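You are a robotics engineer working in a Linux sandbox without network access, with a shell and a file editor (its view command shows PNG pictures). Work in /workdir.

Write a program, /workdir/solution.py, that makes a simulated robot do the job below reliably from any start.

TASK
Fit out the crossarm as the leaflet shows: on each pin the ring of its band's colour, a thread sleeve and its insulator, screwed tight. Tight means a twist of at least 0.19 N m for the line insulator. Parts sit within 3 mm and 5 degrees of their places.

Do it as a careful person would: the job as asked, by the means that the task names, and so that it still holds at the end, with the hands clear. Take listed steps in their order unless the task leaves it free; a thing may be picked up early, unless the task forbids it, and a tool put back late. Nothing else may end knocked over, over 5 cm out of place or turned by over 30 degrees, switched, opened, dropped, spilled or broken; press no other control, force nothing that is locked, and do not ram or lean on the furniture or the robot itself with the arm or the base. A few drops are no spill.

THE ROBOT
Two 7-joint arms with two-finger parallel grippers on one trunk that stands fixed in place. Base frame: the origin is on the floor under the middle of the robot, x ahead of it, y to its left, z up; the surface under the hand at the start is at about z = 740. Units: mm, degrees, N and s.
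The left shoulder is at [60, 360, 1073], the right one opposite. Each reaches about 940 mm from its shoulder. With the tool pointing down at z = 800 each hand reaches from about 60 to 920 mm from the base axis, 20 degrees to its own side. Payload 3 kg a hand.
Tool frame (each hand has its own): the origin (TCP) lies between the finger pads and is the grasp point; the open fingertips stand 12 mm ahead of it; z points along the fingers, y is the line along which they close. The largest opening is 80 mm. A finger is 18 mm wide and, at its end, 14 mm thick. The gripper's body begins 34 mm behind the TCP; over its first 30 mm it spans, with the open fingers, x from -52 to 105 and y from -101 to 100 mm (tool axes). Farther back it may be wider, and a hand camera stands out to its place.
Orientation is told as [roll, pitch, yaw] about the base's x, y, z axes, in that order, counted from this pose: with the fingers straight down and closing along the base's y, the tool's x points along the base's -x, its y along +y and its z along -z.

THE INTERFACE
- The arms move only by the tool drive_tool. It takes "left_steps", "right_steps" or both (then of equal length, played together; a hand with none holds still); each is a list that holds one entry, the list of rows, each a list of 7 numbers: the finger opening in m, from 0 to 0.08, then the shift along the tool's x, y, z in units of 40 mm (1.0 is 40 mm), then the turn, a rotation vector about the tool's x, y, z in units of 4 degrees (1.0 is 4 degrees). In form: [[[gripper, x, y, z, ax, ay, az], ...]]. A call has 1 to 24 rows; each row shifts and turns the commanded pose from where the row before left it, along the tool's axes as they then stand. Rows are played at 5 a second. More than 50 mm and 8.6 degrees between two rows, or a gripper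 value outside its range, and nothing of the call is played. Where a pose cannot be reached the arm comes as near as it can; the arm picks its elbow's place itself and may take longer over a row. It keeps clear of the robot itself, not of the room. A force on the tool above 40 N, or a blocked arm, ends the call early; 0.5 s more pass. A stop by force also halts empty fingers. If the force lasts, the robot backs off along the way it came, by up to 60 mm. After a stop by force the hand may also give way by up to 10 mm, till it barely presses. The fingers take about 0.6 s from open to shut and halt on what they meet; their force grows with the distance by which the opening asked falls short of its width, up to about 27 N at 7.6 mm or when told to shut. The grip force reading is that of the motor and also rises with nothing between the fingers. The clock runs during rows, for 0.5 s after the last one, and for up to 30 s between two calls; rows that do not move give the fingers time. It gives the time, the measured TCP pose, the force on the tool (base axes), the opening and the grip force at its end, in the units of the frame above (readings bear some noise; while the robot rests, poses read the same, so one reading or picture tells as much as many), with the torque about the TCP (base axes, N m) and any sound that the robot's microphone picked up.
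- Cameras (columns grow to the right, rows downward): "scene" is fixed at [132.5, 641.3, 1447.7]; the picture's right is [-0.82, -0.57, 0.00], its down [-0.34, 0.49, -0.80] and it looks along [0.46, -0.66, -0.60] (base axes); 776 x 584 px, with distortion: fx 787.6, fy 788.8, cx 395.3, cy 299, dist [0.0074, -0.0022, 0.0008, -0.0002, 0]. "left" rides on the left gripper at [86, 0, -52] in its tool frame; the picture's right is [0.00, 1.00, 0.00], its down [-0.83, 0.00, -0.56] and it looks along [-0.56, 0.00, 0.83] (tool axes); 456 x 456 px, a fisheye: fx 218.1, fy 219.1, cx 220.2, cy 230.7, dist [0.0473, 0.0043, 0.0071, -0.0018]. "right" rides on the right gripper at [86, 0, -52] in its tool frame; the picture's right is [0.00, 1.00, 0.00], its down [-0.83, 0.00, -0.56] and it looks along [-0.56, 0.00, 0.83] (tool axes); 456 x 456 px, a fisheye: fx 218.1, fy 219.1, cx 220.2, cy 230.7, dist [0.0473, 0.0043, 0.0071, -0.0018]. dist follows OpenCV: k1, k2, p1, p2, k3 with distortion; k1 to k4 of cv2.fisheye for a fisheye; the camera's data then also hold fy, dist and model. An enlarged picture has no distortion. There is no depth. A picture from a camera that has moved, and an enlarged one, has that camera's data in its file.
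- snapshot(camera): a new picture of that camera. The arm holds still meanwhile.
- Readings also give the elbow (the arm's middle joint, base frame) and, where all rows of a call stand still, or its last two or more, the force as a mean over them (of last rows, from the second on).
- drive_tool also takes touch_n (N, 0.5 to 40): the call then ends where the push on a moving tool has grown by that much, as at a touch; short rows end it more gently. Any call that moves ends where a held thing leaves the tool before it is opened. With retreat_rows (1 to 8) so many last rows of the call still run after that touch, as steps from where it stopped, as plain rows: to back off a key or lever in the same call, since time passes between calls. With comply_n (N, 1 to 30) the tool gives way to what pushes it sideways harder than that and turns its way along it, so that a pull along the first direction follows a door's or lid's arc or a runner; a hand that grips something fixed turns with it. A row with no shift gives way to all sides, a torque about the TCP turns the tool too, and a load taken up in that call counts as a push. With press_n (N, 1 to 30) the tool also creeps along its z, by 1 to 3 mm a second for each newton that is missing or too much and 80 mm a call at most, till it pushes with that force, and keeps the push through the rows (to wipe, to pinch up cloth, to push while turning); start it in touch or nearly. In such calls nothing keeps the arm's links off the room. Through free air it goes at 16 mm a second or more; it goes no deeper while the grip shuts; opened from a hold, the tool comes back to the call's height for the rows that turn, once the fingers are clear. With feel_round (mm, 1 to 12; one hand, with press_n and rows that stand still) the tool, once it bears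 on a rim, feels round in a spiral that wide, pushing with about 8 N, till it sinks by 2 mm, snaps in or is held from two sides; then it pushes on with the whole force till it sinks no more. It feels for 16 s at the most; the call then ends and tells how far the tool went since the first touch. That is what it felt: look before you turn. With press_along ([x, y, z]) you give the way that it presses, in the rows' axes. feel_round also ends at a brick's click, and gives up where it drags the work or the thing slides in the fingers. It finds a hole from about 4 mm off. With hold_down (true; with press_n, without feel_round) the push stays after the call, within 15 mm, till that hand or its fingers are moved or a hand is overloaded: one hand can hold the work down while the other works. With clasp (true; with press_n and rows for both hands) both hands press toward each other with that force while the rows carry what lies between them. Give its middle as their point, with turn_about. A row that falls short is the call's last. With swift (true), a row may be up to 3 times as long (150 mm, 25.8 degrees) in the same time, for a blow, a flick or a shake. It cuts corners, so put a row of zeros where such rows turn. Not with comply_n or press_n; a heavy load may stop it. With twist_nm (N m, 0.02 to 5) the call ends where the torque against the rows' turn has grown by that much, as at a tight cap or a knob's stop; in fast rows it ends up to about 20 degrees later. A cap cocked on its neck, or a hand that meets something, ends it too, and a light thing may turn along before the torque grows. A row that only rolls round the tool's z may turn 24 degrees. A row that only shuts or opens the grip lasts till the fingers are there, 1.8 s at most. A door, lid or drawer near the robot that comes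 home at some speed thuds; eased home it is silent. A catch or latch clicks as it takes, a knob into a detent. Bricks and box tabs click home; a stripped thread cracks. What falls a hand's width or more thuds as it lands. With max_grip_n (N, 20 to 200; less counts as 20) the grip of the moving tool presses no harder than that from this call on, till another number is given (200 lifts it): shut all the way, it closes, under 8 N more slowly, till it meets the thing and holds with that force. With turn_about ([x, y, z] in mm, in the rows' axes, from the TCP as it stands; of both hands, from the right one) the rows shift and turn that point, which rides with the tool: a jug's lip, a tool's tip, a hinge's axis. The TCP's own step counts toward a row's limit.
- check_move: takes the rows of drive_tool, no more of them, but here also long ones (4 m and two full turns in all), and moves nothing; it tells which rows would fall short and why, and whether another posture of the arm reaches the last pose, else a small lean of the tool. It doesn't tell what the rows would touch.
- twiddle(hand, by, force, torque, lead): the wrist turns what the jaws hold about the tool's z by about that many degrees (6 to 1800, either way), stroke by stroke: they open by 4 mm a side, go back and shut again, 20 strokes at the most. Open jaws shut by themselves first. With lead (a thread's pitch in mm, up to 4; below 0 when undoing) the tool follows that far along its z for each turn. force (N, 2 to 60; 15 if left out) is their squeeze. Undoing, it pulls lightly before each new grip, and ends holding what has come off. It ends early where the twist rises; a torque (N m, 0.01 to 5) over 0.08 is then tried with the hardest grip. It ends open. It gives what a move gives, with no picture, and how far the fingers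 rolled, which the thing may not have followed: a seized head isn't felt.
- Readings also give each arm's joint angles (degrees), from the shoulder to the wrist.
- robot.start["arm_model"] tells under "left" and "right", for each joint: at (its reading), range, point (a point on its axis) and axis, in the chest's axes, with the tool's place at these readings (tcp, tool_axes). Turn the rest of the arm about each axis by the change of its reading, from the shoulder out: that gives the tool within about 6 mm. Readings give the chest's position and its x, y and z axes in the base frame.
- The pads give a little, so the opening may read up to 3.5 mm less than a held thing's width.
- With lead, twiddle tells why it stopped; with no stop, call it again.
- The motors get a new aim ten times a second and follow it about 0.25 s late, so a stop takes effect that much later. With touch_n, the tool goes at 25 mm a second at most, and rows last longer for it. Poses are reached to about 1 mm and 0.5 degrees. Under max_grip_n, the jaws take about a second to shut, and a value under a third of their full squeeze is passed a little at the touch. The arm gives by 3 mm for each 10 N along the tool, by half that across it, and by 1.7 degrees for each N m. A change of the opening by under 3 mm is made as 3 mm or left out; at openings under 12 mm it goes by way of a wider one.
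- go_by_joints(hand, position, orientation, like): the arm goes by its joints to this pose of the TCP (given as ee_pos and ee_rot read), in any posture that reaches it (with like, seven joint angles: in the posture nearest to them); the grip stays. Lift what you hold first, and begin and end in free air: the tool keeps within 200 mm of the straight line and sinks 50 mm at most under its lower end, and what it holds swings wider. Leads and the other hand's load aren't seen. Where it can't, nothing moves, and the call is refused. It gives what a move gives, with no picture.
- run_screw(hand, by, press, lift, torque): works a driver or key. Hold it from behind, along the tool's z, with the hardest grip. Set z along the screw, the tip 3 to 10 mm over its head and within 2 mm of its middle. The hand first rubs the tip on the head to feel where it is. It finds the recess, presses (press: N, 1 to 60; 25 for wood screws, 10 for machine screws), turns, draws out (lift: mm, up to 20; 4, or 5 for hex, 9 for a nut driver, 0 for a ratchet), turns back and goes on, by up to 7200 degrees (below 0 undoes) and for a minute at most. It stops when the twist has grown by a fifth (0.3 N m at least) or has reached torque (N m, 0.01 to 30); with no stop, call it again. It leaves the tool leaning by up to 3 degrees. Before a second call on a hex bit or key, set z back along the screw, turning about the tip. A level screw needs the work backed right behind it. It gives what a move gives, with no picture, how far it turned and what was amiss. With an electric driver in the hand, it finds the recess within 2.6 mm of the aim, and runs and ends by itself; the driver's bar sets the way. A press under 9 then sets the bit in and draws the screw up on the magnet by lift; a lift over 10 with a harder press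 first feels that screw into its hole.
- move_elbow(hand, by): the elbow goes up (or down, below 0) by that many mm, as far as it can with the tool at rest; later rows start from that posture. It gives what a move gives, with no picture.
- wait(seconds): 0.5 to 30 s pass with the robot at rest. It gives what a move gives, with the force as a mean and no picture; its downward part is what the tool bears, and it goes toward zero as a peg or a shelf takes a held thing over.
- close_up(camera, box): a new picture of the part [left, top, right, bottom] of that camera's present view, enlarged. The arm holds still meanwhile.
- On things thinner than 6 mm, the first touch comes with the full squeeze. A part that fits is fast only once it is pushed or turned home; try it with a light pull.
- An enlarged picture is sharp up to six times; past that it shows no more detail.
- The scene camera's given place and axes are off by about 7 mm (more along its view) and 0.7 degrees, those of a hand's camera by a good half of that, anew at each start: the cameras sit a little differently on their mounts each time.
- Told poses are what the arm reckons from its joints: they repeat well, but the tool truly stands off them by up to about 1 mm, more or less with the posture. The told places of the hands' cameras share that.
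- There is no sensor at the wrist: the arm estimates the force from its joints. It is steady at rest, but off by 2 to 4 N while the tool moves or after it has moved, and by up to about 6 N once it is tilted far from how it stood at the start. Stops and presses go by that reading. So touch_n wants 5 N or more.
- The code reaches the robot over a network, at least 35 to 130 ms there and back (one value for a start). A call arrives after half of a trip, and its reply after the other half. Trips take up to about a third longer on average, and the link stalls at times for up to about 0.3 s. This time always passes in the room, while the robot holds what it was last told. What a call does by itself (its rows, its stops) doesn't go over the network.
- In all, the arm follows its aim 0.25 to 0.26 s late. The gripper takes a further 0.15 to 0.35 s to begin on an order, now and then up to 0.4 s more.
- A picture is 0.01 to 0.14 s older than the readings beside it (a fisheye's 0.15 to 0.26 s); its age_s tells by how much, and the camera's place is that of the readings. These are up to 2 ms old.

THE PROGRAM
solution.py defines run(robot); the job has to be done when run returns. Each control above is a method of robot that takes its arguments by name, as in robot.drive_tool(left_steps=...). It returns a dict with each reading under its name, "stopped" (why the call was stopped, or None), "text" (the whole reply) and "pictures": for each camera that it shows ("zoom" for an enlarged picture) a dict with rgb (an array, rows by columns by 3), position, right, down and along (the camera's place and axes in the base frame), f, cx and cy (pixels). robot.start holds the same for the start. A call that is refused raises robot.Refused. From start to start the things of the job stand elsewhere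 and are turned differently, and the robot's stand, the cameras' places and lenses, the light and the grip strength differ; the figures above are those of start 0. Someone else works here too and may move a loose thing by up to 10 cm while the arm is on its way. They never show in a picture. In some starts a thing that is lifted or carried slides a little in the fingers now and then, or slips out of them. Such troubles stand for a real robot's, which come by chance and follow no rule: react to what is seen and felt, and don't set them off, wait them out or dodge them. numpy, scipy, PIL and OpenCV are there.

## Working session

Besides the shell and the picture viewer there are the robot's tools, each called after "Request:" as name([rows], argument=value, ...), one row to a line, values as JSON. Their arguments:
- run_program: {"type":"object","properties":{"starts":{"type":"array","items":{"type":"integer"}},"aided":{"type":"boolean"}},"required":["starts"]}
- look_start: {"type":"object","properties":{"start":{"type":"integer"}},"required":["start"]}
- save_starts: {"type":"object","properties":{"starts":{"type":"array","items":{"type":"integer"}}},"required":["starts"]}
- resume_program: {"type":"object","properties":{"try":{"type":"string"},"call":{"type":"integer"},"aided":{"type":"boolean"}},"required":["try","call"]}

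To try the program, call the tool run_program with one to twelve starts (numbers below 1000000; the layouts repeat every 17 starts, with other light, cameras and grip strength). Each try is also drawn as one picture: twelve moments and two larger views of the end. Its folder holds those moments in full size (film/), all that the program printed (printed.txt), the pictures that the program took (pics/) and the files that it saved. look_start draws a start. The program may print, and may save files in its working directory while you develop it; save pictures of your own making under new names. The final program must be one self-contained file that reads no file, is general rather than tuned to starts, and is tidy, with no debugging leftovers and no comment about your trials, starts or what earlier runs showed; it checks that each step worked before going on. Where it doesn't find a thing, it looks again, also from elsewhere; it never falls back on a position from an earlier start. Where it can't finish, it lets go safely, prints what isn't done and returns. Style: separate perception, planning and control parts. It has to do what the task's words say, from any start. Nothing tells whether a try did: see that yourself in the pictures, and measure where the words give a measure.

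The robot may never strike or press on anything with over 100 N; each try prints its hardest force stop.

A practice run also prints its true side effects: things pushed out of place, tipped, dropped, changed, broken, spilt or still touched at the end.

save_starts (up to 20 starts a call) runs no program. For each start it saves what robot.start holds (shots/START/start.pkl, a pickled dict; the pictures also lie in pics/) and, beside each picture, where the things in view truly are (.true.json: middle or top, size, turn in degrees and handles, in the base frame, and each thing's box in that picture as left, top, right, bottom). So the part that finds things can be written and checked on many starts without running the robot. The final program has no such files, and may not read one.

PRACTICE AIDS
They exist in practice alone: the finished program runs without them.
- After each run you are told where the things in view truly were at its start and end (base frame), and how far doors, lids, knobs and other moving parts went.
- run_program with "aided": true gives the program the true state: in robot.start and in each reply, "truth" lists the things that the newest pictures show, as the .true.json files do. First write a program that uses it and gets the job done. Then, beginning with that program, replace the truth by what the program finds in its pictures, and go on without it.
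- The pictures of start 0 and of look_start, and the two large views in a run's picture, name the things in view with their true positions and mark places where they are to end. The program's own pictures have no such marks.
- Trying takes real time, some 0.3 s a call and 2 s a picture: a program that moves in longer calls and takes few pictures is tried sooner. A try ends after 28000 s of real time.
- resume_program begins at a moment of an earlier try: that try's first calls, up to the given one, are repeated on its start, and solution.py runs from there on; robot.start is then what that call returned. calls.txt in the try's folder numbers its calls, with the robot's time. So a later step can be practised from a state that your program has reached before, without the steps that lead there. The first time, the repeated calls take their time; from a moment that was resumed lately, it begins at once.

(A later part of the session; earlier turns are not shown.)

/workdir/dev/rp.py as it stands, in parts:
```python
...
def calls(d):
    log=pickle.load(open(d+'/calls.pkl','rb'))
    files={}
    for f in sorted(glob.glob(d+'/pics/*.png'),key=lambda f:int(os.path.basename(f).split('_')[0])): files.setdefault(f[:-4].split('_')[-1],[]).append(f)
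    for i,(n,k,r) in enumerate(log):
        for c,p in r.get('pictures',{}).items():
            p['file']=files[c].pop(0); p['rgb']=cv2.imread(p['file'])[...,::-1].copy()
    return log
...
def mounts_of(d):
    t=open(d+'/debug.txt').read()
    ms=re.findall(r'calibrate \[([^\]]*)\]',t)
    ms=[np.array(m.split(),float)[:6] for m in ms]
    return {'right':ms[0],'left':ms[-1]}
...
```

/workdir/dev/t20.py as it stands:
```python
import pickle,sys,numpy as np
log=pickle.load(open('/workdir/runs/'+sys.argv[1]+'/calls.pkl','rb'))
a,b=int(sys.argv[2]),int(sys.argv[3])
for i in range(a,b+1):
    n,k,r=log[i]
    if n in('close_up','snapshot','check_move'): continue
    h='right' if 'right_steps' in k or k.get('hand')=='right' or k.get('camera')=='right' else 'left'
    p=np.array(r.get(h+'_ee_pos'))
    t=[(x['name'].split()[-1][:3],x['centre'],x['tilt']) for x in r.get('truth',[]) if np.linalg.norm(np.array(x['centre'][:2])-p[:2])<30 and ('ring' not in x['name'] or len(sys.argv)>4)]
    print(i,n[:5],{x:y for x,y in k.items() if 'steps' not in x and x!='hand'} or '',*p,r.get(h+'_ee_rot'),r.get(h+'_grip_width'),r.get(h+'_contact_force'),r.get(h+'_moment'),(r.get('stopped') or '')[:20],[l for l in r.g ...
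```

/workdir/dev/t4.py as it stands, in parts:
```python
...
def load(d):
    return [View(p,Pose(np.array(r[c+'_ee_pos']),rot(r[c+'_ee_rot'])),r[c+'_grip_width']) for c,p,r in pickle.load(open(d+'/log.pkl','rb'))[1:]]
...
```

View /tmp/m.png

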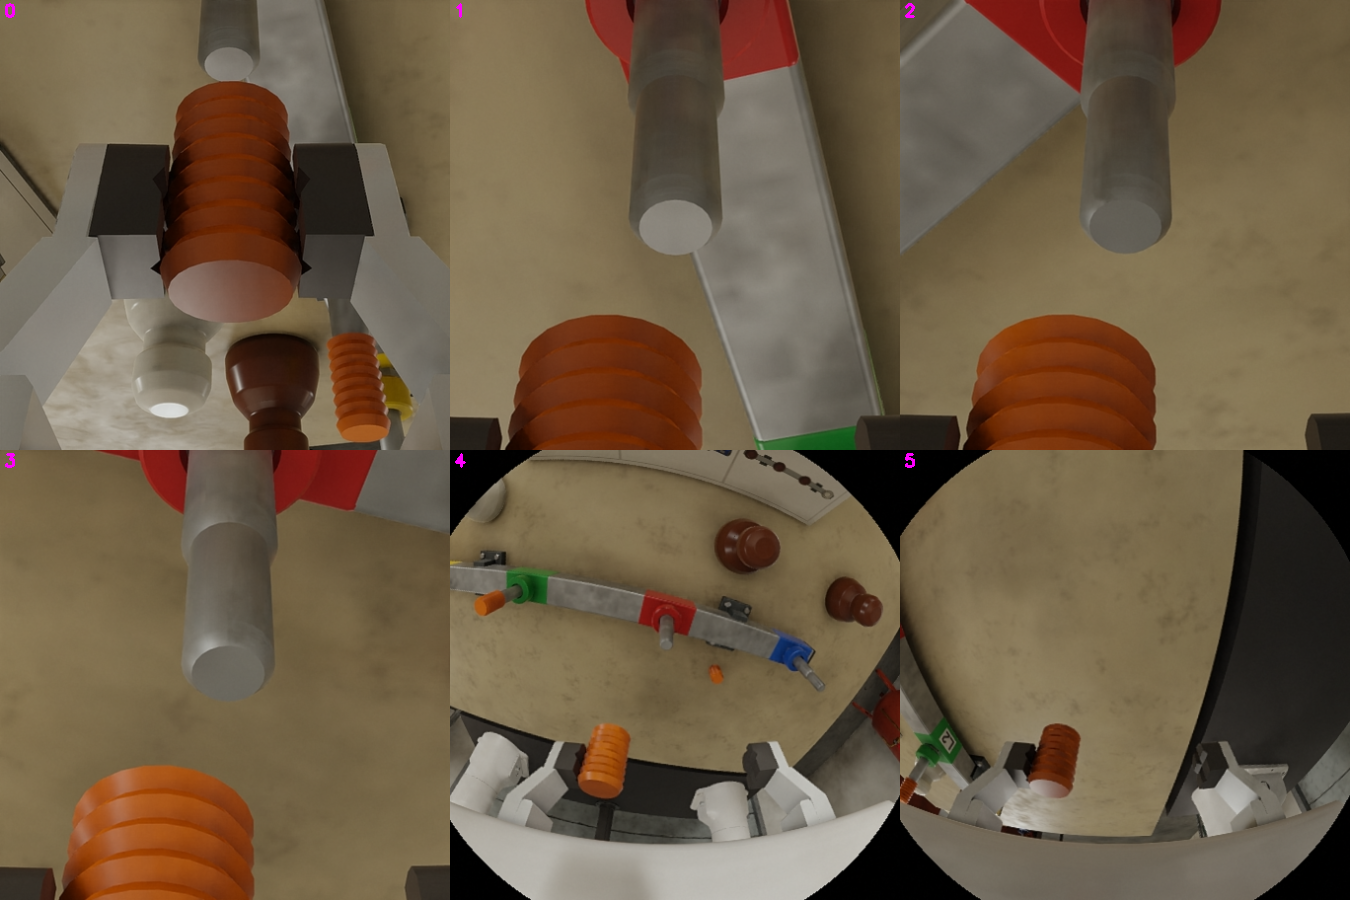

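```bash
cd /workdir; cp solution.py /tmp/solution_dev.py; cat > solution.py <<'E'
import numpy as np
def run(robot):
    def d(tag,op,sh=(0,0,0),rot=(0,0,0),n=1,**k):
        r=robot.drive_tool(right_steps=[[[op/1000,*[s/40/n for s in sh],*[a/4/n for a in rot]]]*n],**k)
        t=[(x['centre'],x['tilt']) for x in r.get('truth',[]) if 'sleeve' in x['name'] and np.linalg.norm(np.array(x['centre'][:2])-r['right_ee_pos'][:2])<40]
        print(tag,r['right_ee_pos'],r['right_grip_width'],r['right_contact_force'],r['stopped'],t)
    d('open',36.7)
    d('wait',36.7,n=5)
    d('close',0)
    d('open',36.7)
    d('wait',36.7,n=5)
    d('wider',45)
    d('wider',53)
    d('wider',61)
    d('up',61,(0,0,-50),n=4)
E
```

```text
(no output)
```

Request:
resume_program(try="025_start37", call=183, aided=true)

```text
start 37: the program ran to its end; ended at 352 s after 9 calls; force stops 1, the hardest at 56 N; side effects: none; picture: runs/026_start37/film.png
truly, at the start (base frame, mm): phase ring middle [349.0, -50.0, 748.0], turned 82.0 degrees; thread sleeve middle [653.0, -2.0, 755.0], turned 82.0 degrees; phase ring middle [525.0, 51.0, 748.0], turned -30.0 degrees; thread sleeve middle [639.0, 81.0, 755.0], turned -18.0 degrees; phase ring middle [466.0, 117.0, 748.0], turned -26.0 degrees; thread sleeve middle [417.0, -34.0, 755.0], turned -6.0 degrees; phase ring middle [472.0, -34.0, 748.0], turned 144.0 degrees; thread sleeve middle [483.0, -141.0, 755.0], turned 44.0 degrees; line insulator middle [661.0, 444.0, 782.0], turned -108.0 degrees; line insulator middle [687.0, -107.0, 782.0], turned -86.0 degrees; line insulator middle [687.0, -316.0, 782.0], turned -90.0 degrees; line insulator middle [695.0, 294.0, 782.0], turned 92.0 degrees
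truly, at the end (base frame, mm): phase ring middle [571.0, 370.0, 806.0], turned 177.0 degrees; thread sleeve middle [570.0, 170.0, 867.0], turned 110.0 degrees; phase ring middle [571.0, 170.0, 806.0], turned -96.0 degrees; thread sleeve middle [571.0, 370.0, 867.0], turned -61.0 degrees; phase ring middle [570.0, -30.0, 806.0], turned -88.0 degrees; thread sleeve middle [570.0, -30.0, 867.0], turned -20.0 degrees; phase ring middle [571.0, -230.0, 806.0], turned -172.0 degrees; thread sleeve middle [483.0, -141.0, 755.0], turned 44.0 degrees; line insulator middle [661.0, 444.0, 782.0], turned -108.0 degrees; line insulator middle [687.0, -107.0, 782.0], turned -86.0 degrees; line insulator middle [687.0, -316.0, 782.0], turned -90.0 degrees; line insulator middle [695.0, 294.0, 782.0], turned 92.0 degrees; leaflet middle [852.0, 17.0, 873.0], turned -88.0 degrees
open [563.3, -29.2, 874.3] 34.6 [-16.0, -0.4, 3.3] None [([570.0, -30.0, 868.0], 3)]
wait [563.3, -29.2, 874.3] 34.6 [-15.9, -0.5, 3.3] None [([570.0, -30.0, 868.0], 3)]
close [569.0, -30.5, 874.4] 20.5 [0.4, 0.5, 0.5] None [([570.0, -30.0, 868.0], 0)]
open [566.1, -30.0, 875.6] 26.5 [4.0, -0.1, 1.1] stopped in row 1 (right hand): the force on the tool passed its limit at 56 N (the readings are from after the stop); the commanded pose is now the measured one [([570.0, -30.0, 869.0], 1)]
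wait [563.1, -29.1, 874.1] 34.9 [-13.0, -2.4, 4.0] None [([570.0, -30.0, 868.0], 3)]
wider [559.1, -27.9, 874.2] 43.4 [-7.9, -0.5, 1.3] None [([570.0, -30.0, 868.0], 3)]
wider [555.0, -26.8, 874.1] 51.7 [-11.3, -0.4, 2.4] None [([570.0, -30.0, 868.0], 3)]
wider [550.9, -25.9, 874.3] 59.9 [-8.7, 0.4, 1.7] None [([570.0, -30.0, 868.0], 3)]
up [568.3, -30.1, 923.7] 61.0 [1.0, 1.5, -0.8] None [([570.0, -30.0, 867.0], 0)]
```

```bash
cd /workdir/dev; python3 - <<'E'
import pickle,glob,numpy as np
n_open=0
for d in sorted(glob.glob('/workdir/runs/0*')):
    try: log=pickle.load(open(d+'/calls.pkl','rb'))
    except Exception as e: continue
    last=None
    for i,(n,k,r) in enumerate(log):
        if n=='drive_tool' and last and 'left_ee_pos' in r:
            h='right' if 'right_steps' in k else 'left'
            rows=k[h+'_steps'][0]
            if len(rows)==1 and rows[0][0]>0 and last[h+'_grasp_force']>10:
                n_open+=1
                s=np.linalg.norm(np.array(r[h+'_ee_pos'])-last[h+'_ee_pos'])
                if s>1.5: print(d[-12:],i,round(s,1),last[h+'_grip_width'],last[h+'_grasp_force'],r[h+'_grip_width'],round(rows[0][0]*1000,1),r[h+'_ee_pos'][2],last[h+'_contact_force'],r[h+'_contact_force'])
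        if 'left_ee_pos' in r: last=r
print(n_open)
E
cd /workdir; cat > solution.py <<'E'
import numpy as np
def run(robot):
    def d(tag,op,sh=(0,0,0),rot=(0,0,0),n=1,**k):
        r=robot.drive_tool(right_steps=[[[op/1000,*[s/40/n for s in sh],*[a/4/n for a in rot]]]*n],**k)
        t=[(x['centre'],x['tilt']) for x in r.get('truth',[]) if 'sleeve' in x['name'] and np.linalg.norm(np.array(x['centre'][:2])-r['right_ee_pos'][:2])<40]
        print(tag,r['right_ee_pos'],r['right_grip_width'],r['right_contact_force'],r['stopped'],t)
    d('open',36.7)
    for i in range(4): d('down',36.7,(0,0,4),n=2)
    d('up',36.7,(0,0,-60),n=4)
E
```

```text
s/014_start5 155 2.2 20.5 32.2 37.3 37.0 878.5 [1.1, -2.7, -0.3] [-0.4, 0.4, 0.2]
s/017_start5 173 1.8 20.5 32.1 37.3 37.0 875.2 [2.6, -0.1, 2.3] [0.2, -0.7, 0.1]
s/021_start1 299 1.6 49.0 33.1 72.0 72.5 902.2 [3.8, -1.9, 2.7] [1.7, -0.8, 1.1]
/022_start12 210 2.0 20.3 29.9 37.3 37.0 877.0 [-0.2, 0.4, 4.4] [-0.9, 0.5, 0.0]
/022_start13 228 1.6 49.7 44.2 72.7 72.5 901.9 [2.1, 3.9, 1.6] [0.3, 0.5, 1.2]
/023_start20 497 2.2 49.8 36.4 72.9 72.5 904.7 [-2.4, -0.9, -4.4] [-0.6, -1.0, 0.8]
/024_start23 136 1.5 34.8 41.9 52.0 52.2 849.6 [-0.8, 3.4, 0.3] [0.5, -0.8, -0.4]
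/025_start37 184 6.4 20.7 36.7 34.6 37.0 874.2 [0.4, 0.6, 2.6] [-16.0, -0.4, 3.4]
/025_start40 216 2.3 49.6 34.5 72.4 72.5 905.8 [0.5, 0.9, -8.8] [-0.6, 0.3, -1.1]
726
```

Request:
resume_program(try="025_start37", call=183, aided=true)

```text
start 37: the program ran to its end; ended at 344 s after 6 calls; force stops 1, the hardest at 43 N; side effects: arm sleeve3 is still touched; picture: runs/027_start37/film.png
truly, at the start (base frame, mm): phase ring middle [349.0, -50.0, 748.0], turned 82.0 degrees; thread sleeve middle [653.0, -2.0, 755.0], turned 82.0 degrees; phase ring middle [525.0, 51.0, 748.0], turned -30.0 degrees; thread sleeve middle [639.0, 81.0, 755.0], turned -18.0 degrees; phase ring middle [466.0, 117.0, 748.0], turned -26.0 degrees; thread sleeve middle [417.0, -34.0, 755.0], turned -6.0 degrees; phase ring middle [472.0, -34.0, 748.0], turned 144.0 degrees; thread sleeve middle [483.0, -141.0, 755.0], turned 44.0 degrees; line insulator middle [661.0, 444.0, 782.0], turned -108.0 degrees; line insulator middle [687.0, -107.0, 782.0], turned -86.0 degrees; line insulator middle [687.0, -316.0, 782.0], turned -90.0 degrees; line insulator middle [695.0, 294.0, 782.0], turned 92.0 degrees
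truly, at the end (base frame, mm): phase ring middle [571.0, 370.0, 806.0], turned 177.0 degrees; thread sleeve middle [570.0, 170.0, 867.0], turned 110.0 degrees; phase ring middle [571.0, 170.0, 806.0], turned -96.0 degrees; thread sleeve middle [571.0, 370.0, 867.0], turned -61.0 degrees; phase ring middle [570.0, -30.0, 806.0], turned -88.0 degrees; thread sleeve middle [572.0, -30.0, 926.0], turned -21.0 degrees; phase ring middle [571.0, -230.0, 806.0], turned -172.0 degrees; thread sleeve middle [483.0, -141.0, 755.0], turned 44.0 degrees; line insulator middle [661.0, 444.0, 782.0], turned -108.0 degrees; line insulator middle [687.0, -107.0, 782.0], turned -86.0 degrees; line insulator middle [687.0, -316.0, 782.0], turned -90.0 degrees; line insulator middle [695.0, 294.0, 782.0], turned 92.0 degrees; leaflet middle [852.0, 17.0, 873.0], turned -88.0 degrees
open [563.3, -29.2, 874.3] 34.6 [-16.0, -0.4, 3.3] None [([570.0, -30.0, 868.0], 3)]
down [563.4, -29.2, 874.1] 34.6 [-16.9, -2.3, 11.2] None [([570.0, -30.0, 868.0], 3)]
down [563.6, -29.2, 874.0] 34.0 [-20.8, -4.7, 19.7] None [([570.0, -30.0, 868.0], 3)]
down [563.8, -29.2, 873.9] 33.8 [-23.3, -6.5, 25.9] None [([570.0, -30.0, 868.0], 3)]
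down [563.2, -29.0, 874.0] 33.8 [0.4, 0.9, 1.8] stopped in row 2 (right hand): the force on the tool passed its limit at 43 N (the readings are from after the stop); the commanded pose is now the measured one [([570.0, -30.0, 868.0], 0)]
up [563.6, -28.7, 932.6] 36.9 [0.4, -0.8, -0.8] None [([572.0, -30.0, 926.0], 1)]
```

```bash
cd /workdir; cat > solution.py <<'E'
import numpy as np
def run(robot):
    def d(tag,op,sh=(0,0,0),rot=(0,0,0),n=1,**k):
        r=robot.drive_tool(right_steps=[[[op/1000,*[s/40/n for s in sh],*[a/4/n for a in rot]]]*n],**k)
        t=[(x['centre'],x['tilt']) for x in r.get('truth',[]) if 'sleeve' in x['name'] and np.linalg.norm(np.array(x['centre'][:2])-r['right_ee_pos'][:2])<40]
        print(tag,r['right_ee_pos'],r['right_grip_width'],r['right_contact_force'],r['stopped'],t)
    d('open',36.7)
    for i in range(5): d('wider',36.7+4*(i+1),n=2)
    for i in range(6): d('up',56.7,(0,0,-5),n=2)
    d('up',56.7,(0,0,-30),n=4)
E
```

```text
(no output)
```

Request:
resume_program(try="025_start37", call=183, aided=true)

```text
start 37: the program ran to its end; ended at 356 s after 13 calls; force stops 1, the hardest at 40 N; side effects: arm sleeve3 is still touched; picture: runs/028_start37/film.png
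truly, at the start (base frame, mm): phase ring middle [349.0, -50.0, 748.0], turned 82.0 degrees; thread sleeve middle [653.0, -2.0, 755.0], turned 82.0 degrees; phase ring middle [525.0, 51.0, 748.0], turned -30.0 degrees; thread sleeve middle [639.0, 81.0, 755.0], turned -18.0 degrees; phase ring middle [466.0, 117.0, 748.0], turned -26.0 degrees; thread sleeve middle [417.0, -34.0, 755.0], turned -6.0 degrees; phase ring middle [472.0, -34.0, 748.0], turned 144.0 degrees; thread sleeve middle [483.0, -141.0, 755.0], turned 44.0 degrees; line insulator middle [661.0, 444.0, 782.0], turned -108.0 degrees; line insulator middle [687.0, -107.0, 782.0], turned -86.0 degrees; line insulator middle [687.0, -316.0, 782.0], turned -90.0 degrees; line insulator middle [695.0, 294.0, 782.0], turned 92.0 degrees
truly, at the end (base frame, mm): phase ring middle [571.0, 370.0, 806.0], turned 177.0 degrees; thread sleeve middle [570.0, 170.0, 867.0], turned 110.0 degrees; phase ring middle [571.0, 170.0, 806.0], turned -96.0 degrees; thread sleeve middle [571.0, 370.0, 867.0], turned -61.0 degrees; phase ring middle [570.0, -30.0, 806.0], turned -88.0 degrees; thread sleeve middle [574.0, -31.0, 920.0], turned -21.0 degrees; phase ring middle [571.0, -230.0, 806.0], turned -172.0 degrees; thread sleeve middle [483.0, -141.0, 755.0], turned 44.0 degrees; line insulator middle [661.0, 444.0, 782.0], turned -108.0 degrees; line insulator middle [687.0, -107.0, 782.0], turned -86.0 degrees; line insulator middle [687.0, -316.0, 782.0], turned -90.0 degrees; line insulator middle [695.0, 294.0, 782.0], turned 92.0 degrees; leaflet middle [852.0, 17.0, 873.0], turned -88.0 degrees
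open [563.3, -29.2, 874.3] 34.6 [-16.0, -0.4, 3.3] None [([570.0, -30.0, 868.0], 3)]
wider [560.6, -28.4, 874.3] 40.0 [-3.8, 1.3, 0.7] None [([570.0, -30.0, 868.0], 2)]
wider [558.8, -27.8, 874.4] 43.7 [-4.0, 1.5, 0.7] None [([570.0, -30.0, 868.0], 3)]
wider [556.5, -27.3, 874.2] 48.4 [-4.6, 0.4, 0.7] None [([570.0, -30.0, 868.0], 2)]
wider [554.7, -26.8, 874.3] 52.4 [-4.3, 0.9, 0.2] None [([570.0, -30.0, 868.0], 2)]
wider [552.7, -26.4, 874.1] 56.2 [-3.9, 1.4, 0.0] None [([570.0, -30.0, 868.0], 2)]
up [554.6, -27.0, 874.3] 52.0 [-35.6, 3.5, -1.8] None [([570.0, -30.0, 868.0], 3)]
up [554.5, -26.8, 875.4] 52.4 [-33.3, 5.4, -9.6] None [([570.0, -30.0, 868.0], 1)]
up [553.8, -26.4, 883.9] 55.8 [-8.3, 1.1, 3.2] stopped in row 2 (right hand): the force on the tool passed its limit at 40 N (the readings are from after the stop); the commanded pose is now the measured one [([571.0, -30.0, 877.0], 4)]
up [554.2, -26.6, 886.3] 55.4 [-6.7, 0.6, -1.4] None [([571.0, -30.0, 880.0], 5)]
up [556.9, -26.9, 892.3] 56.3 [-1.5, 0.9, -0.6] None [([572.0, -30.0, 887.0], 11)]
up [556.5, -27.0, 897.4] 56.3 [-0.9, 1.2, -0.8] None [([573.0, -30.0, 892.0], 8)]
up [556.3, -26.6, 927.5] 56.3 [-0.4, 0.2, -1.2] None [([574.0, -30.0, 920.0], 1)]
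```

```bash
cd /workdir; cat > solution.py <<'E'
import numpy as np
def run(robot):
    def d(tag,op,sh=(0,0,0),rot=(0,0,0),n=1,**k):
        r=robot.drive_tool(right_steps=[[[op/1000,*[s/40/n for s in sh],*[a/4/n for a in rot]]]*n],**k)
        t=[(x['centre'],x['tilt']) for x in r.get('truth',[]) if 'sleeve' in x['name'] and np.linalg.norm(np.array(x['centre'][:2])-r['right_ee_pos'][:2])<40]
        print(tag,r['right_ee_pos'],r['right_ee_rot'],r['right_grip_width'],r['right_contact_force'],r['right_moment'],r['stopped'],t)
    d('open',36.7)
    d('tilt y',36.7,rot=(0,8,0),n=3)
    d('tilt y',36.7,rot=(0,8,0),n=3)
    d('tilt y',36.7,rot=(0,-32,0),n=12)
    d('tilt y',36.7,rot=(0,16,0),n=6)
    d('tilt x',36.7,rot=(10,0,0),n=4)
    d('tilt x',36.7,rot=(-20,0,0),n=8)
    d('tilt x',36.7,rot=(10,0,0),n=4)
    d('up',36.7,(0,0,-50),n=4)
E
```

```text
(no output)
```

Request:
resume_program(try="025_start37", call=183, aided=true)

```text
start 37: the program ran to its end; ended at 352 s after 9 calls; force stops 0; side effects: none; picture: runs/029_start37/film.png
truly, at the start (base frame, mm): phase ring middle [349.0, -50.0, 748.0], turned 82.0 degrees; thread sleeve middle [653.0, -2.0, 755.0], turned 82.0 degrees; phase ring middle [525.0, 51.0, 748.0], turned -30.0 degrees; thread sleeve middle [639.0, 81.0, 755.0], turned -18.0 degrees; phase ring middle [466.0, 117.0, 748.0], turned -26.0 degrees; thread sleeve middle [417.0, -34.0, 755.0], turned -6.0 degrees; phase ring middle [472.0, -34.0, 748.0], turned 144.0 degrees; thread sleeve middle [483.0, -141.0, 755.0], turned 44.0 degrees; line insulator middle [661.0, 444.0, 782.0], turned -108.0 degrees; line insulator middle [687.0, -107.0, 782.0], turned -86.0 degrees; line insulator middle [687.0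, -316.0, 782.0], turned -90.0 degrees; line insulator middle [695.0, 294.0, 782.0], turned 92.0 degrees
truly, at the end (base frame, mm): phase ring middle [571.0, 370.0, 806.0], turned 177.0 degrees; thread sleeve middle [570.0, 170.0, 867.0], turned 110.0 degrees; phase ring middle [571.0, 170.0, 806.0], turned -96.0 degrees; thread sleeve middle [571.0, 370.0, 867.0], turned -61.0 degrees; phase ring middle [570.0, -30.0, 806.0], turned -88.0 degrees; thread sleeve middle [570.0, -30.0, 867.0], turned -21.0 degrees; phase ring middle [571.0, -230.0, 806.0], turned -172.0 degrees; thread sleeve middle [483.0, -141.0, 755.0], turned 44.0 degrees; line insulator middle [661.0, 444.0, 782.0], turned -108.0 degrees; line insulator middle [687.0, -107.0, 782.0], turned -86.0 degrees; line insulator middle [687.0, -316.0, 782.0], turned -90.0 degrees; line insulator middle [695.0, 294.0, 782.0], turned 92.0 degrees; leaflet middle [852.0, 17.0, 873.0], turned -88.0 degrees
open [563.3, -29.2, 874.3] [0.1, 0.3, 75.3] 34.6 [-16.0, -0.4, 3.3] [-0.02, -0.16, -0.17] None [([570.0, -30.0, 868.0], 3)]
tilt y [563.1, -29.5, 874.6] [0.0, 7.5, 75.1] 34.4 [-18.1, 0.0, 2.5] [0.12, -0.32, -0.05] None [([570.0, -30.0, 868.0], 2)]
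tilt y [569.4, -31.1, 874.6] [-0.3, 16.0, 74.9] 36.7 [0.7, 0.3, -0.7] [-0.12, -0.06, 0.16] None [([570.0, -30.0, 867.0], 0)]
tilt y [569.1, -30.3, 874.3] [0.0, -15.8, 75.2] 36.7 [0.5, -1.1, 0.2] [0.03, -0.05, -0.12] None [([570.0, -30.0, 867.0], 0)]
tilt y [569.4, -31.7, 874.1] [-0.1, -0.2, 75.1] 36.7 [-0.7, -0.1, -0.4] [0.0, -0.22, 0.1] None [([570.0, -30.0, 867.0], 0)]
tilt x [568.7, -30.1, 874.8] [-10.1, -0.1, 75.0] 36.7 [0.6, 0.7, 0.5] [-0.08, -0.04, -0.1] None [([570.0, -30.0, 867.0], 0)]
tilt x [568.8, -30.9, 874.4] [10.3, -0.1, 75.2] 36.7 [-1.0, -1.0, 2.1] [0.06, -0.28, -0.06] None [([570.0, -30.0, 867.0], 0)]
tilt x [568.5, -30.5, 874.2] [-0.1, -0.1, 75.1] 36.7 [-0.7, 0.1, 0.0] [0.04, -0.25, -0.01] None [([570.0, -30.0, 867.0], 0)]
up [568.8, -30.8, 923.8] [0.0, -0.1, 75.1] 36.7 [0.1, 0.5, -0.4] [-0.04, -0.17, -0.16] None [([570.0, -30.0, 867.0], 0)]
```

```bash
cd /workdir/dev; python3 t20.py 025_start37 256 261 | cut -c1-250; python3 - <<'E'
import pickle,numpy as np
log=pickle.load(open('/workdir/runs/025_start37/calls.pkl','rb'))
print(np.round(np.array(log[259][1]['left_steps'][0])[[0,-1]],4), len(log[259][1]['left_steps'][0])); print(log[259][2]['text'][-400:])
E
grep -n "RELEASE_Z\|ABOVE_PIN =" src/d_plan.py | head
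cd /workdir; cat > solution.py <<'E'
import numpy as np
def run(robot):
    def d(tag,op,sh=(0,0,0),rot=(0,0,0),n=1,**k):
        r=robot.drive_tool(left_steps=[[[op/1000,*[s/40/n for s in sh],*[a/4/n for a in rot]]]*n],**k)
        t=[(x['centre'],x['tilt']) for x in r.get('truth',[]) if 'insul' in x['name'] and np.linalg.norm(np.array(x['centre'][:2])-r['left_ee_pos'][:2])<40]
        print(tag,r['left_ee_pos'],r['left_ee_rot'],r['left_grip_width'],r['left_contact_force'],r['left_moment'],r['stopped'],t)
        return r
    z=robot.start['left_ee_pos'][2]
    r=d('down',0,(0,0,z-910),n=18,touch_n=6)
    r=d('slow',0,(0,0,12),n=12,touch_n=6)
E
```

```text
256 drive  570.0 371.1 960.7 [0.1, 0.0, -50.1] 49.9 [0.2, 1.0, -4.3] [0.07, -0.04, 0.03]   [('sle', [571.0, 370.0, 867.0], 0), ('ins', [570.0, 370.0, 936.0], 0)]
258 drive  570.6 371.2 960.5 [0.1, 0.0, -50.0] 49.9 [0.5, 0.9, -4.5] [0.08, -0.03, 0.06]   [('sle', [571.0, 370.0, 867.0], 0), ('ins', [571.0, 371.0, 936.0], 0)]
259 drive {'touch_n': 6.0} 569.9 370.5 903.5 [-0.4, 0.0, -50.0] 49.5 [-1.7, 1.2, -0.4] [-0.27, 0.08, -0.02] stopped in row 21 (l  [('sle', [570.0, 370.0, 867.0], 0), ('ins', [570.0, 370.0, 878.0], 0)]
260 drive  569.9 370.5 903.5 [-0.4, 0.0, -50.0] 72.5 [-0.8, 1.0, -0.8] [-0.15, -0.13, 0.02]   [('sle', [570.0, 370.0, 867.0], 0), ('ins', [570.0, 370.0, 878.0], 0)]
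261 drive  570.1 371.3 943.3 [-0.4, 0.0, -50.0] 72.5 [-0.1, 0.6, -1.4] [-0.15, -0.08, 0.03]   [('sle', [570.0, 370.0, 867.0], 0), ('ins', [570.0, 370.0, 878.0], 0)]
[[ 0.     -0.     -0.      0.0743  0.     -0.     -0.    ]
 [ 0.     -0.     -0.      0.0743  0.      0.      0.    ]] 21
2]
right_elbow: [27.2, -337.1, 1397.0]
left joints allow a turn about the tool's z of: [160.0, -170.0]
chest position: [0.1, -0.0, 1073.1]
chest axes: [[1.0, 0.0, 0.0], [0.0, 1.0, 0.0], [0.0, 0.0, 1.0]]
stops so far: 1, the hardest at 57 N
stopped in row 21 (left hand): the force on the tool passed its limit at 57 N (the readings are from after the stop); the commanded pose is now the measured one
14:RELEASE_Z = {"ring": PIN_STEP - 15, "sleeve": SEAT_Z["sleeve"], "insulator": SEAT_Z["insulator"] + THREAD_LENGTH}
15:ABOVE_PIN = PIN_TOP + 14
205:        return UP * (ABOVE_PIN - RELEASE_Z[self.part.kind] if self.pin else ABOVE_PARTS - TABLE_Z)
354:    foot = at_height(pin.place(move.hand), RELEASE_Z[move.part.kind])
```

Request:
resume_program(try="025_start37", call=258, aided=true)

```text
start 37: the program ran to its end; ended at 474 s after 2 calls; force stops 0; side effects: arm insulator1 is still touched; picture: runs/030_start37/film.png
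truly, at the start (base frame, mm): phase ring middle [349.0, -50.0, 748.0], turned 82.0 degrees; thread sleeve middle [653.0, -2.0, 755.0], turned 82.0 degrees; phase ring middle [525.0, 51.0, 748.0], turned -30.0 degrees; thread sleeve middle [639.0, 81.0, 755.0], turned -18.0 degrees; phase ring middle [466.0, 117.0, 748.0], turned -26.0 degrees; thread sleeve middle [417.0, -34.0, 755.0], turned -6.0 degrees; phase ring middle [472.0, -34.0, 748.0], turned 144.0 degrees; thread sleeve middle [483.0, -141.0, 755.0], turned 44.0 degrees; line insulator middle [661.0, 444.0, 782.0], turned -108.0 degrees; line insulator middle [687.0, -107.0, 782.0], turned -86.0 degrees; line insulator middle [687.0, -316.0, 782.0], turned -90.0 degrees; line insulator middle [695.0, 294.0, 782.0], turned 92.0 degrees
truly, at the end (base frame, mm): phase ring middle [571.0, 370.0, 806.0], turned 177.0 degrees; thread sleeve middle [570.0, 170.0, 867.0], turned 110.0 degrees; phase ring middle [571.0, 170.0, 806.0], turned -96.0 degrees; thread sleeve middle [571.0, 370.0, 867.0], turned -61.0 degrees; phase ring middle [570.0, -30.0, 806.0], turned -88.0 degrees; thread sleeve middle [570.0, -30.0, 867.0], turned -150.0 degrees; phase ring middle [571.0, -230.0, 806.0], turned -172.0 degrees; thread sleeve middle [570.0, -230.0, 867.0], turned 90.0 degrees; line insulator middle [570.0, 370.0, 878.0], turned -144.0 degrees; line insulator middle [687.0, -107.0, 782.0], turned -86.0 degrees; line insulator middle [687.0, -316.0, 782.0], turned -90.0 degrees; line insulator middle [695.0, 294.0, 782.0], turned 92.0 degrees
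down [570.9, 371.5, 910.0] [0.2, 0.1, -49.9] 49.9 [-0.6, 0.1, -2.9] [-0.02, -0.03, 0.06] None [([571.0, 371.0, 886.0], 0)]
slow [570.0, 370.8, 901.9] [0.3, 0.1, -49.9] 49.9 [-0.5, 0.1, -2.8] [0.05, -0.11, 0.12] stopped in row 9 (left hand): the force on the tool changed by as much as was asked; the commanded pose now lies on the row's line, as far along as the tool got [([570.0, 370.0, 878.0], 0)]
```

```bash
cd /workdir/dev; grep -n "TROUBLE\|MOVED\|felt\|cramped\|drag\|raise" ../runs/025_start3[4-9]/debug.txt ../runs/025_start4*/debug.txt | grep -v start37 | sed 's/..\/runs\/025_start//; s/\/debug.txt//' | cut -c1-190; echo; python3 t20.py 025_start35 229 240 | cut -c1-230
```

```text
34:33:[137] hold orange 0.67 [2.05 0.7  0.9 ] 0 MOVED T:[-0.5, 1.5, 0.4]/2 0
34:36:[142] felt sleeve 0.72 [-4.7 -7.1  6.3]
34:49:[175] TROUBLE work_on ['red', 'sleeve'] the right arm was stopped: stopped in row 4 (right hand): the held thing left the tool; the commanded pose is now the measured one 
34:53:[195] drag orange 8.98 0 [-23.66  44.05   0.  ] T:[-3.5, -1.3, -0.4]/90
34:54:[196] dragged [-0.36  1.01 -2.02] [ 0.4 -0.6  0. ] T:[12.2, -5.3, -0.4]/90
34:59:[213] hold orange 0.63 [-3.28  0.01  2.55] 0 MOVED T:[0.7, -1.4, 0.0]/90 90
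34:89:[298] TROUBLE work_on ['green', 'insulator'] the right arm was stopped: stopped in row 6 (right hand): the held thing left the tool; the commanded pose is now the measured one 
34:95:[323] pick right brown 25.48 49.5 [-0.45 -0.35  0.82] 9 0 aside cramped T:[-1.5, 1.0, -0.4]/104
34:101:[346] felt insulator 11.63 [ 1.  -0.3 -1.7]
34:123:[407] pick left brown 13.57 49.7 [ 0.17  0.22 -0.9 ] 30 74 raise  T:[-0.3, -0.6, 0.6]/104
35:49:[186] felt sleeve 0.0 [ 0.2 -0.4  0.1]
36:42:[160] felt sleeve -0.2 [ 1.6 -0.2  1.5]
38:25:[117] TROUBLE work_on ['blue', 'ring'] the left arm was stopped: stopped in row 10 (left hand): the held thing left the tool; the commanded pose is now the measured one 
38:83:[276] TROUBLE work_on ['red', 'insulator'] the right arm was stopped: stopped in row 5 (right hand): the held thing left the tool; the commanded pose is now the measured one 
39:46:[157] hold orange 0.51 [-6.56 -0.01  6.52] 18 MOVED T:[0.8, 0.8, -0.0]/1 0
39:49:[165] felt sleeve 17.59 [-0.8 -0.7  3.6]
39:52:[173] felt sleeve 17.72 [-0.4 -0.6  3.1]
39:55:[181] felt sleeve 17.86 [-0.8  0.2  2.4]
39:56:[181] TROUBLE work_on ['red', 'sleeve'] the sleeve did not go onto the red pin 
40:35:[142] felt sleeve 0.2 [-0.5  1.1  2.1]
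41:8:[67] TROUBLE work_on ['yellow', 'ring'] the fingers did not get the ring 
41:35:[150] pick left orange 15.31 20.2 [ 0.17 -0.15 -0.62] 3 3 pin cramped T:[-0.4, -0.0, 0.5]/0
41:59:[212] felt sleeve -0.1 [ 2.   0.8 -0.3]
41:75:[256] TROUBLE work_on ['green', 'insulator'] the left arm was stopped: stopped in row 5 (left hand): the held thing left the tool; the commanded pose is now the measured one 
42:6:[65] drag yellow 7.5 0 [-12.5  -21.65   0.  ] T:[-0.1, 0.5, 0.0]/0
42:7:[66] dragged [0.9  0.73 1.89] [2.5 1.5 4.8] T:[0.4, 1.2, 0.0]/0
42:9:[75] drag yellow 12.49 0 [43.3 25.   0. ] T:[0.8, 0.9, 0.0]/0
42:10:[76] dragged [ 0.63 -1.09  2.8 ] [-1.   0.   8.4] T:[-0.5, -0.1, 0.0]/0
42:12:[91] pick left yellow 8.39 35.0 [0.9  0.25 0.83] 9 9 pin cramped T:[0.6, 0.5, 0.0]/0
42:38:[168] hold orange 0.62 [-2.05 -0.7   2.1 ] 3 MOVED T:[0.0, 0.4, -0.0]/0 0
42:41:[172] felt sleeve -1.31 [2.5 0.6 0.6]
42:69:[259] felt insulator 0.4 [ 3.3 -0.3  5.8]
43:49:[172] felt sleeve -0.02 [1.4 0.5 0.7]

230 drive  569.6 418.2 941.8 [0.0, -0.2, -38.5] 73.1 [-0.9, 1.7, 3.0] [-0.11, -0.04, 0.21]   [('sle', [570.0, 419.0, 867.0], 0), ('ins', [570.0, 420.0, 878.0], 0)]
231 drive {'touch_n': 8.0} 569.5 418.5 900.7 [-0.1, -0.1, -38.3] 73.1 [1.2, 0.4, 1.9] [0.09, 0.09, 0.21]   [('sle', [570.0, 419.0, 867.0], 0), ('ins', [570.0, 420.0, 878.0], 0)]
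232 drive  570.2 419.2 900.9 [-0.1, -0.2, -38.3] 49.8 [-0.1, 0.3, 2.1] [-0.02, -0.02, 0.21] stopped in row 1 (le  [('sle', [570.0, 419.0, 867.0], 0), ('ins', [570.0, 420.0, 878.0], 0)]
233 drive  570.2 419.2 900.9 [-0.1, -0.2, -38.3] 72.8 [0.1, 0.2, 1.7] [0.04, 0.01, 0.23]   [('sle', [570.0, 419.0, 867.0], 0), ('ins', [570.0, 420.0, 878.0], 0)]
234 twidd {'by': 1080.0, 'torque': 0.5, 'lead': 4.0} 569.4 419.9 889.5 [-0.7, -0.3, 171.1] 75.0 [-1.8, 1.9, 2.0] [-0.05, -0.23, 0.09]   [('sle', [570.0, 419.0, 867.0], 0), ('ins', [570.0, 420.0, 866.0], 0)]
235 drive  569.4 419.9 889.5 [-0.7, -0.3, 171.2] 72.0 [-1.6, 1.8, 2.0] [-0.03, -0.22, 0.09]   [('sle', [570.0, 419.0, 867.0], 0), ('ins', [570.0, 420.0, 866.0], 0)]
236 twidd {'by': 1080.0, 'torque': 0.5, 'lead': 4.0} 569.9 419.4 889.4 [0.0, 0.4, -43.3] 75.0 [-0.5, 0.6, 0.7] [0.09, -0.01, 0.09] the twist at the wri  [('sle', [570.0, 419.0, 867.0], 0), ('ins', [570.0, 420.0, 866.0], 0)]
237 drive  569.9 419.5 889.4 [0.0, 0.4, -43.3] 72.0 [-0.5, 0.8, 0.6] [0.07, -0.02, 0.08]   [('sle', [570.0, 419.0, 867.0], 0), ('ins', [570.0, 420.0, 866.0], 0)]
238 drive  570.1 419.7 929.3 [-0.1, 0.4, -43.3] 72.0 [-0.1, 0.1, 0.8] [0.14, 0.04, 0.05]   [('sle', [570.0, 419.0, 867.0], 0), ('ins', [570.0, 420.0, 866.0], 0)]
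239 drive  569.7 418.2 953.2 [0.2, 0.2, -43.3] 72.0 [-1.2, 0.5, 0.2] [0.08, -0.02, 0.02]   [('sle', [570.0, 419.0, 867.0], 0), ('ins', [570.0, 420.0, 866.0], 0)]
```

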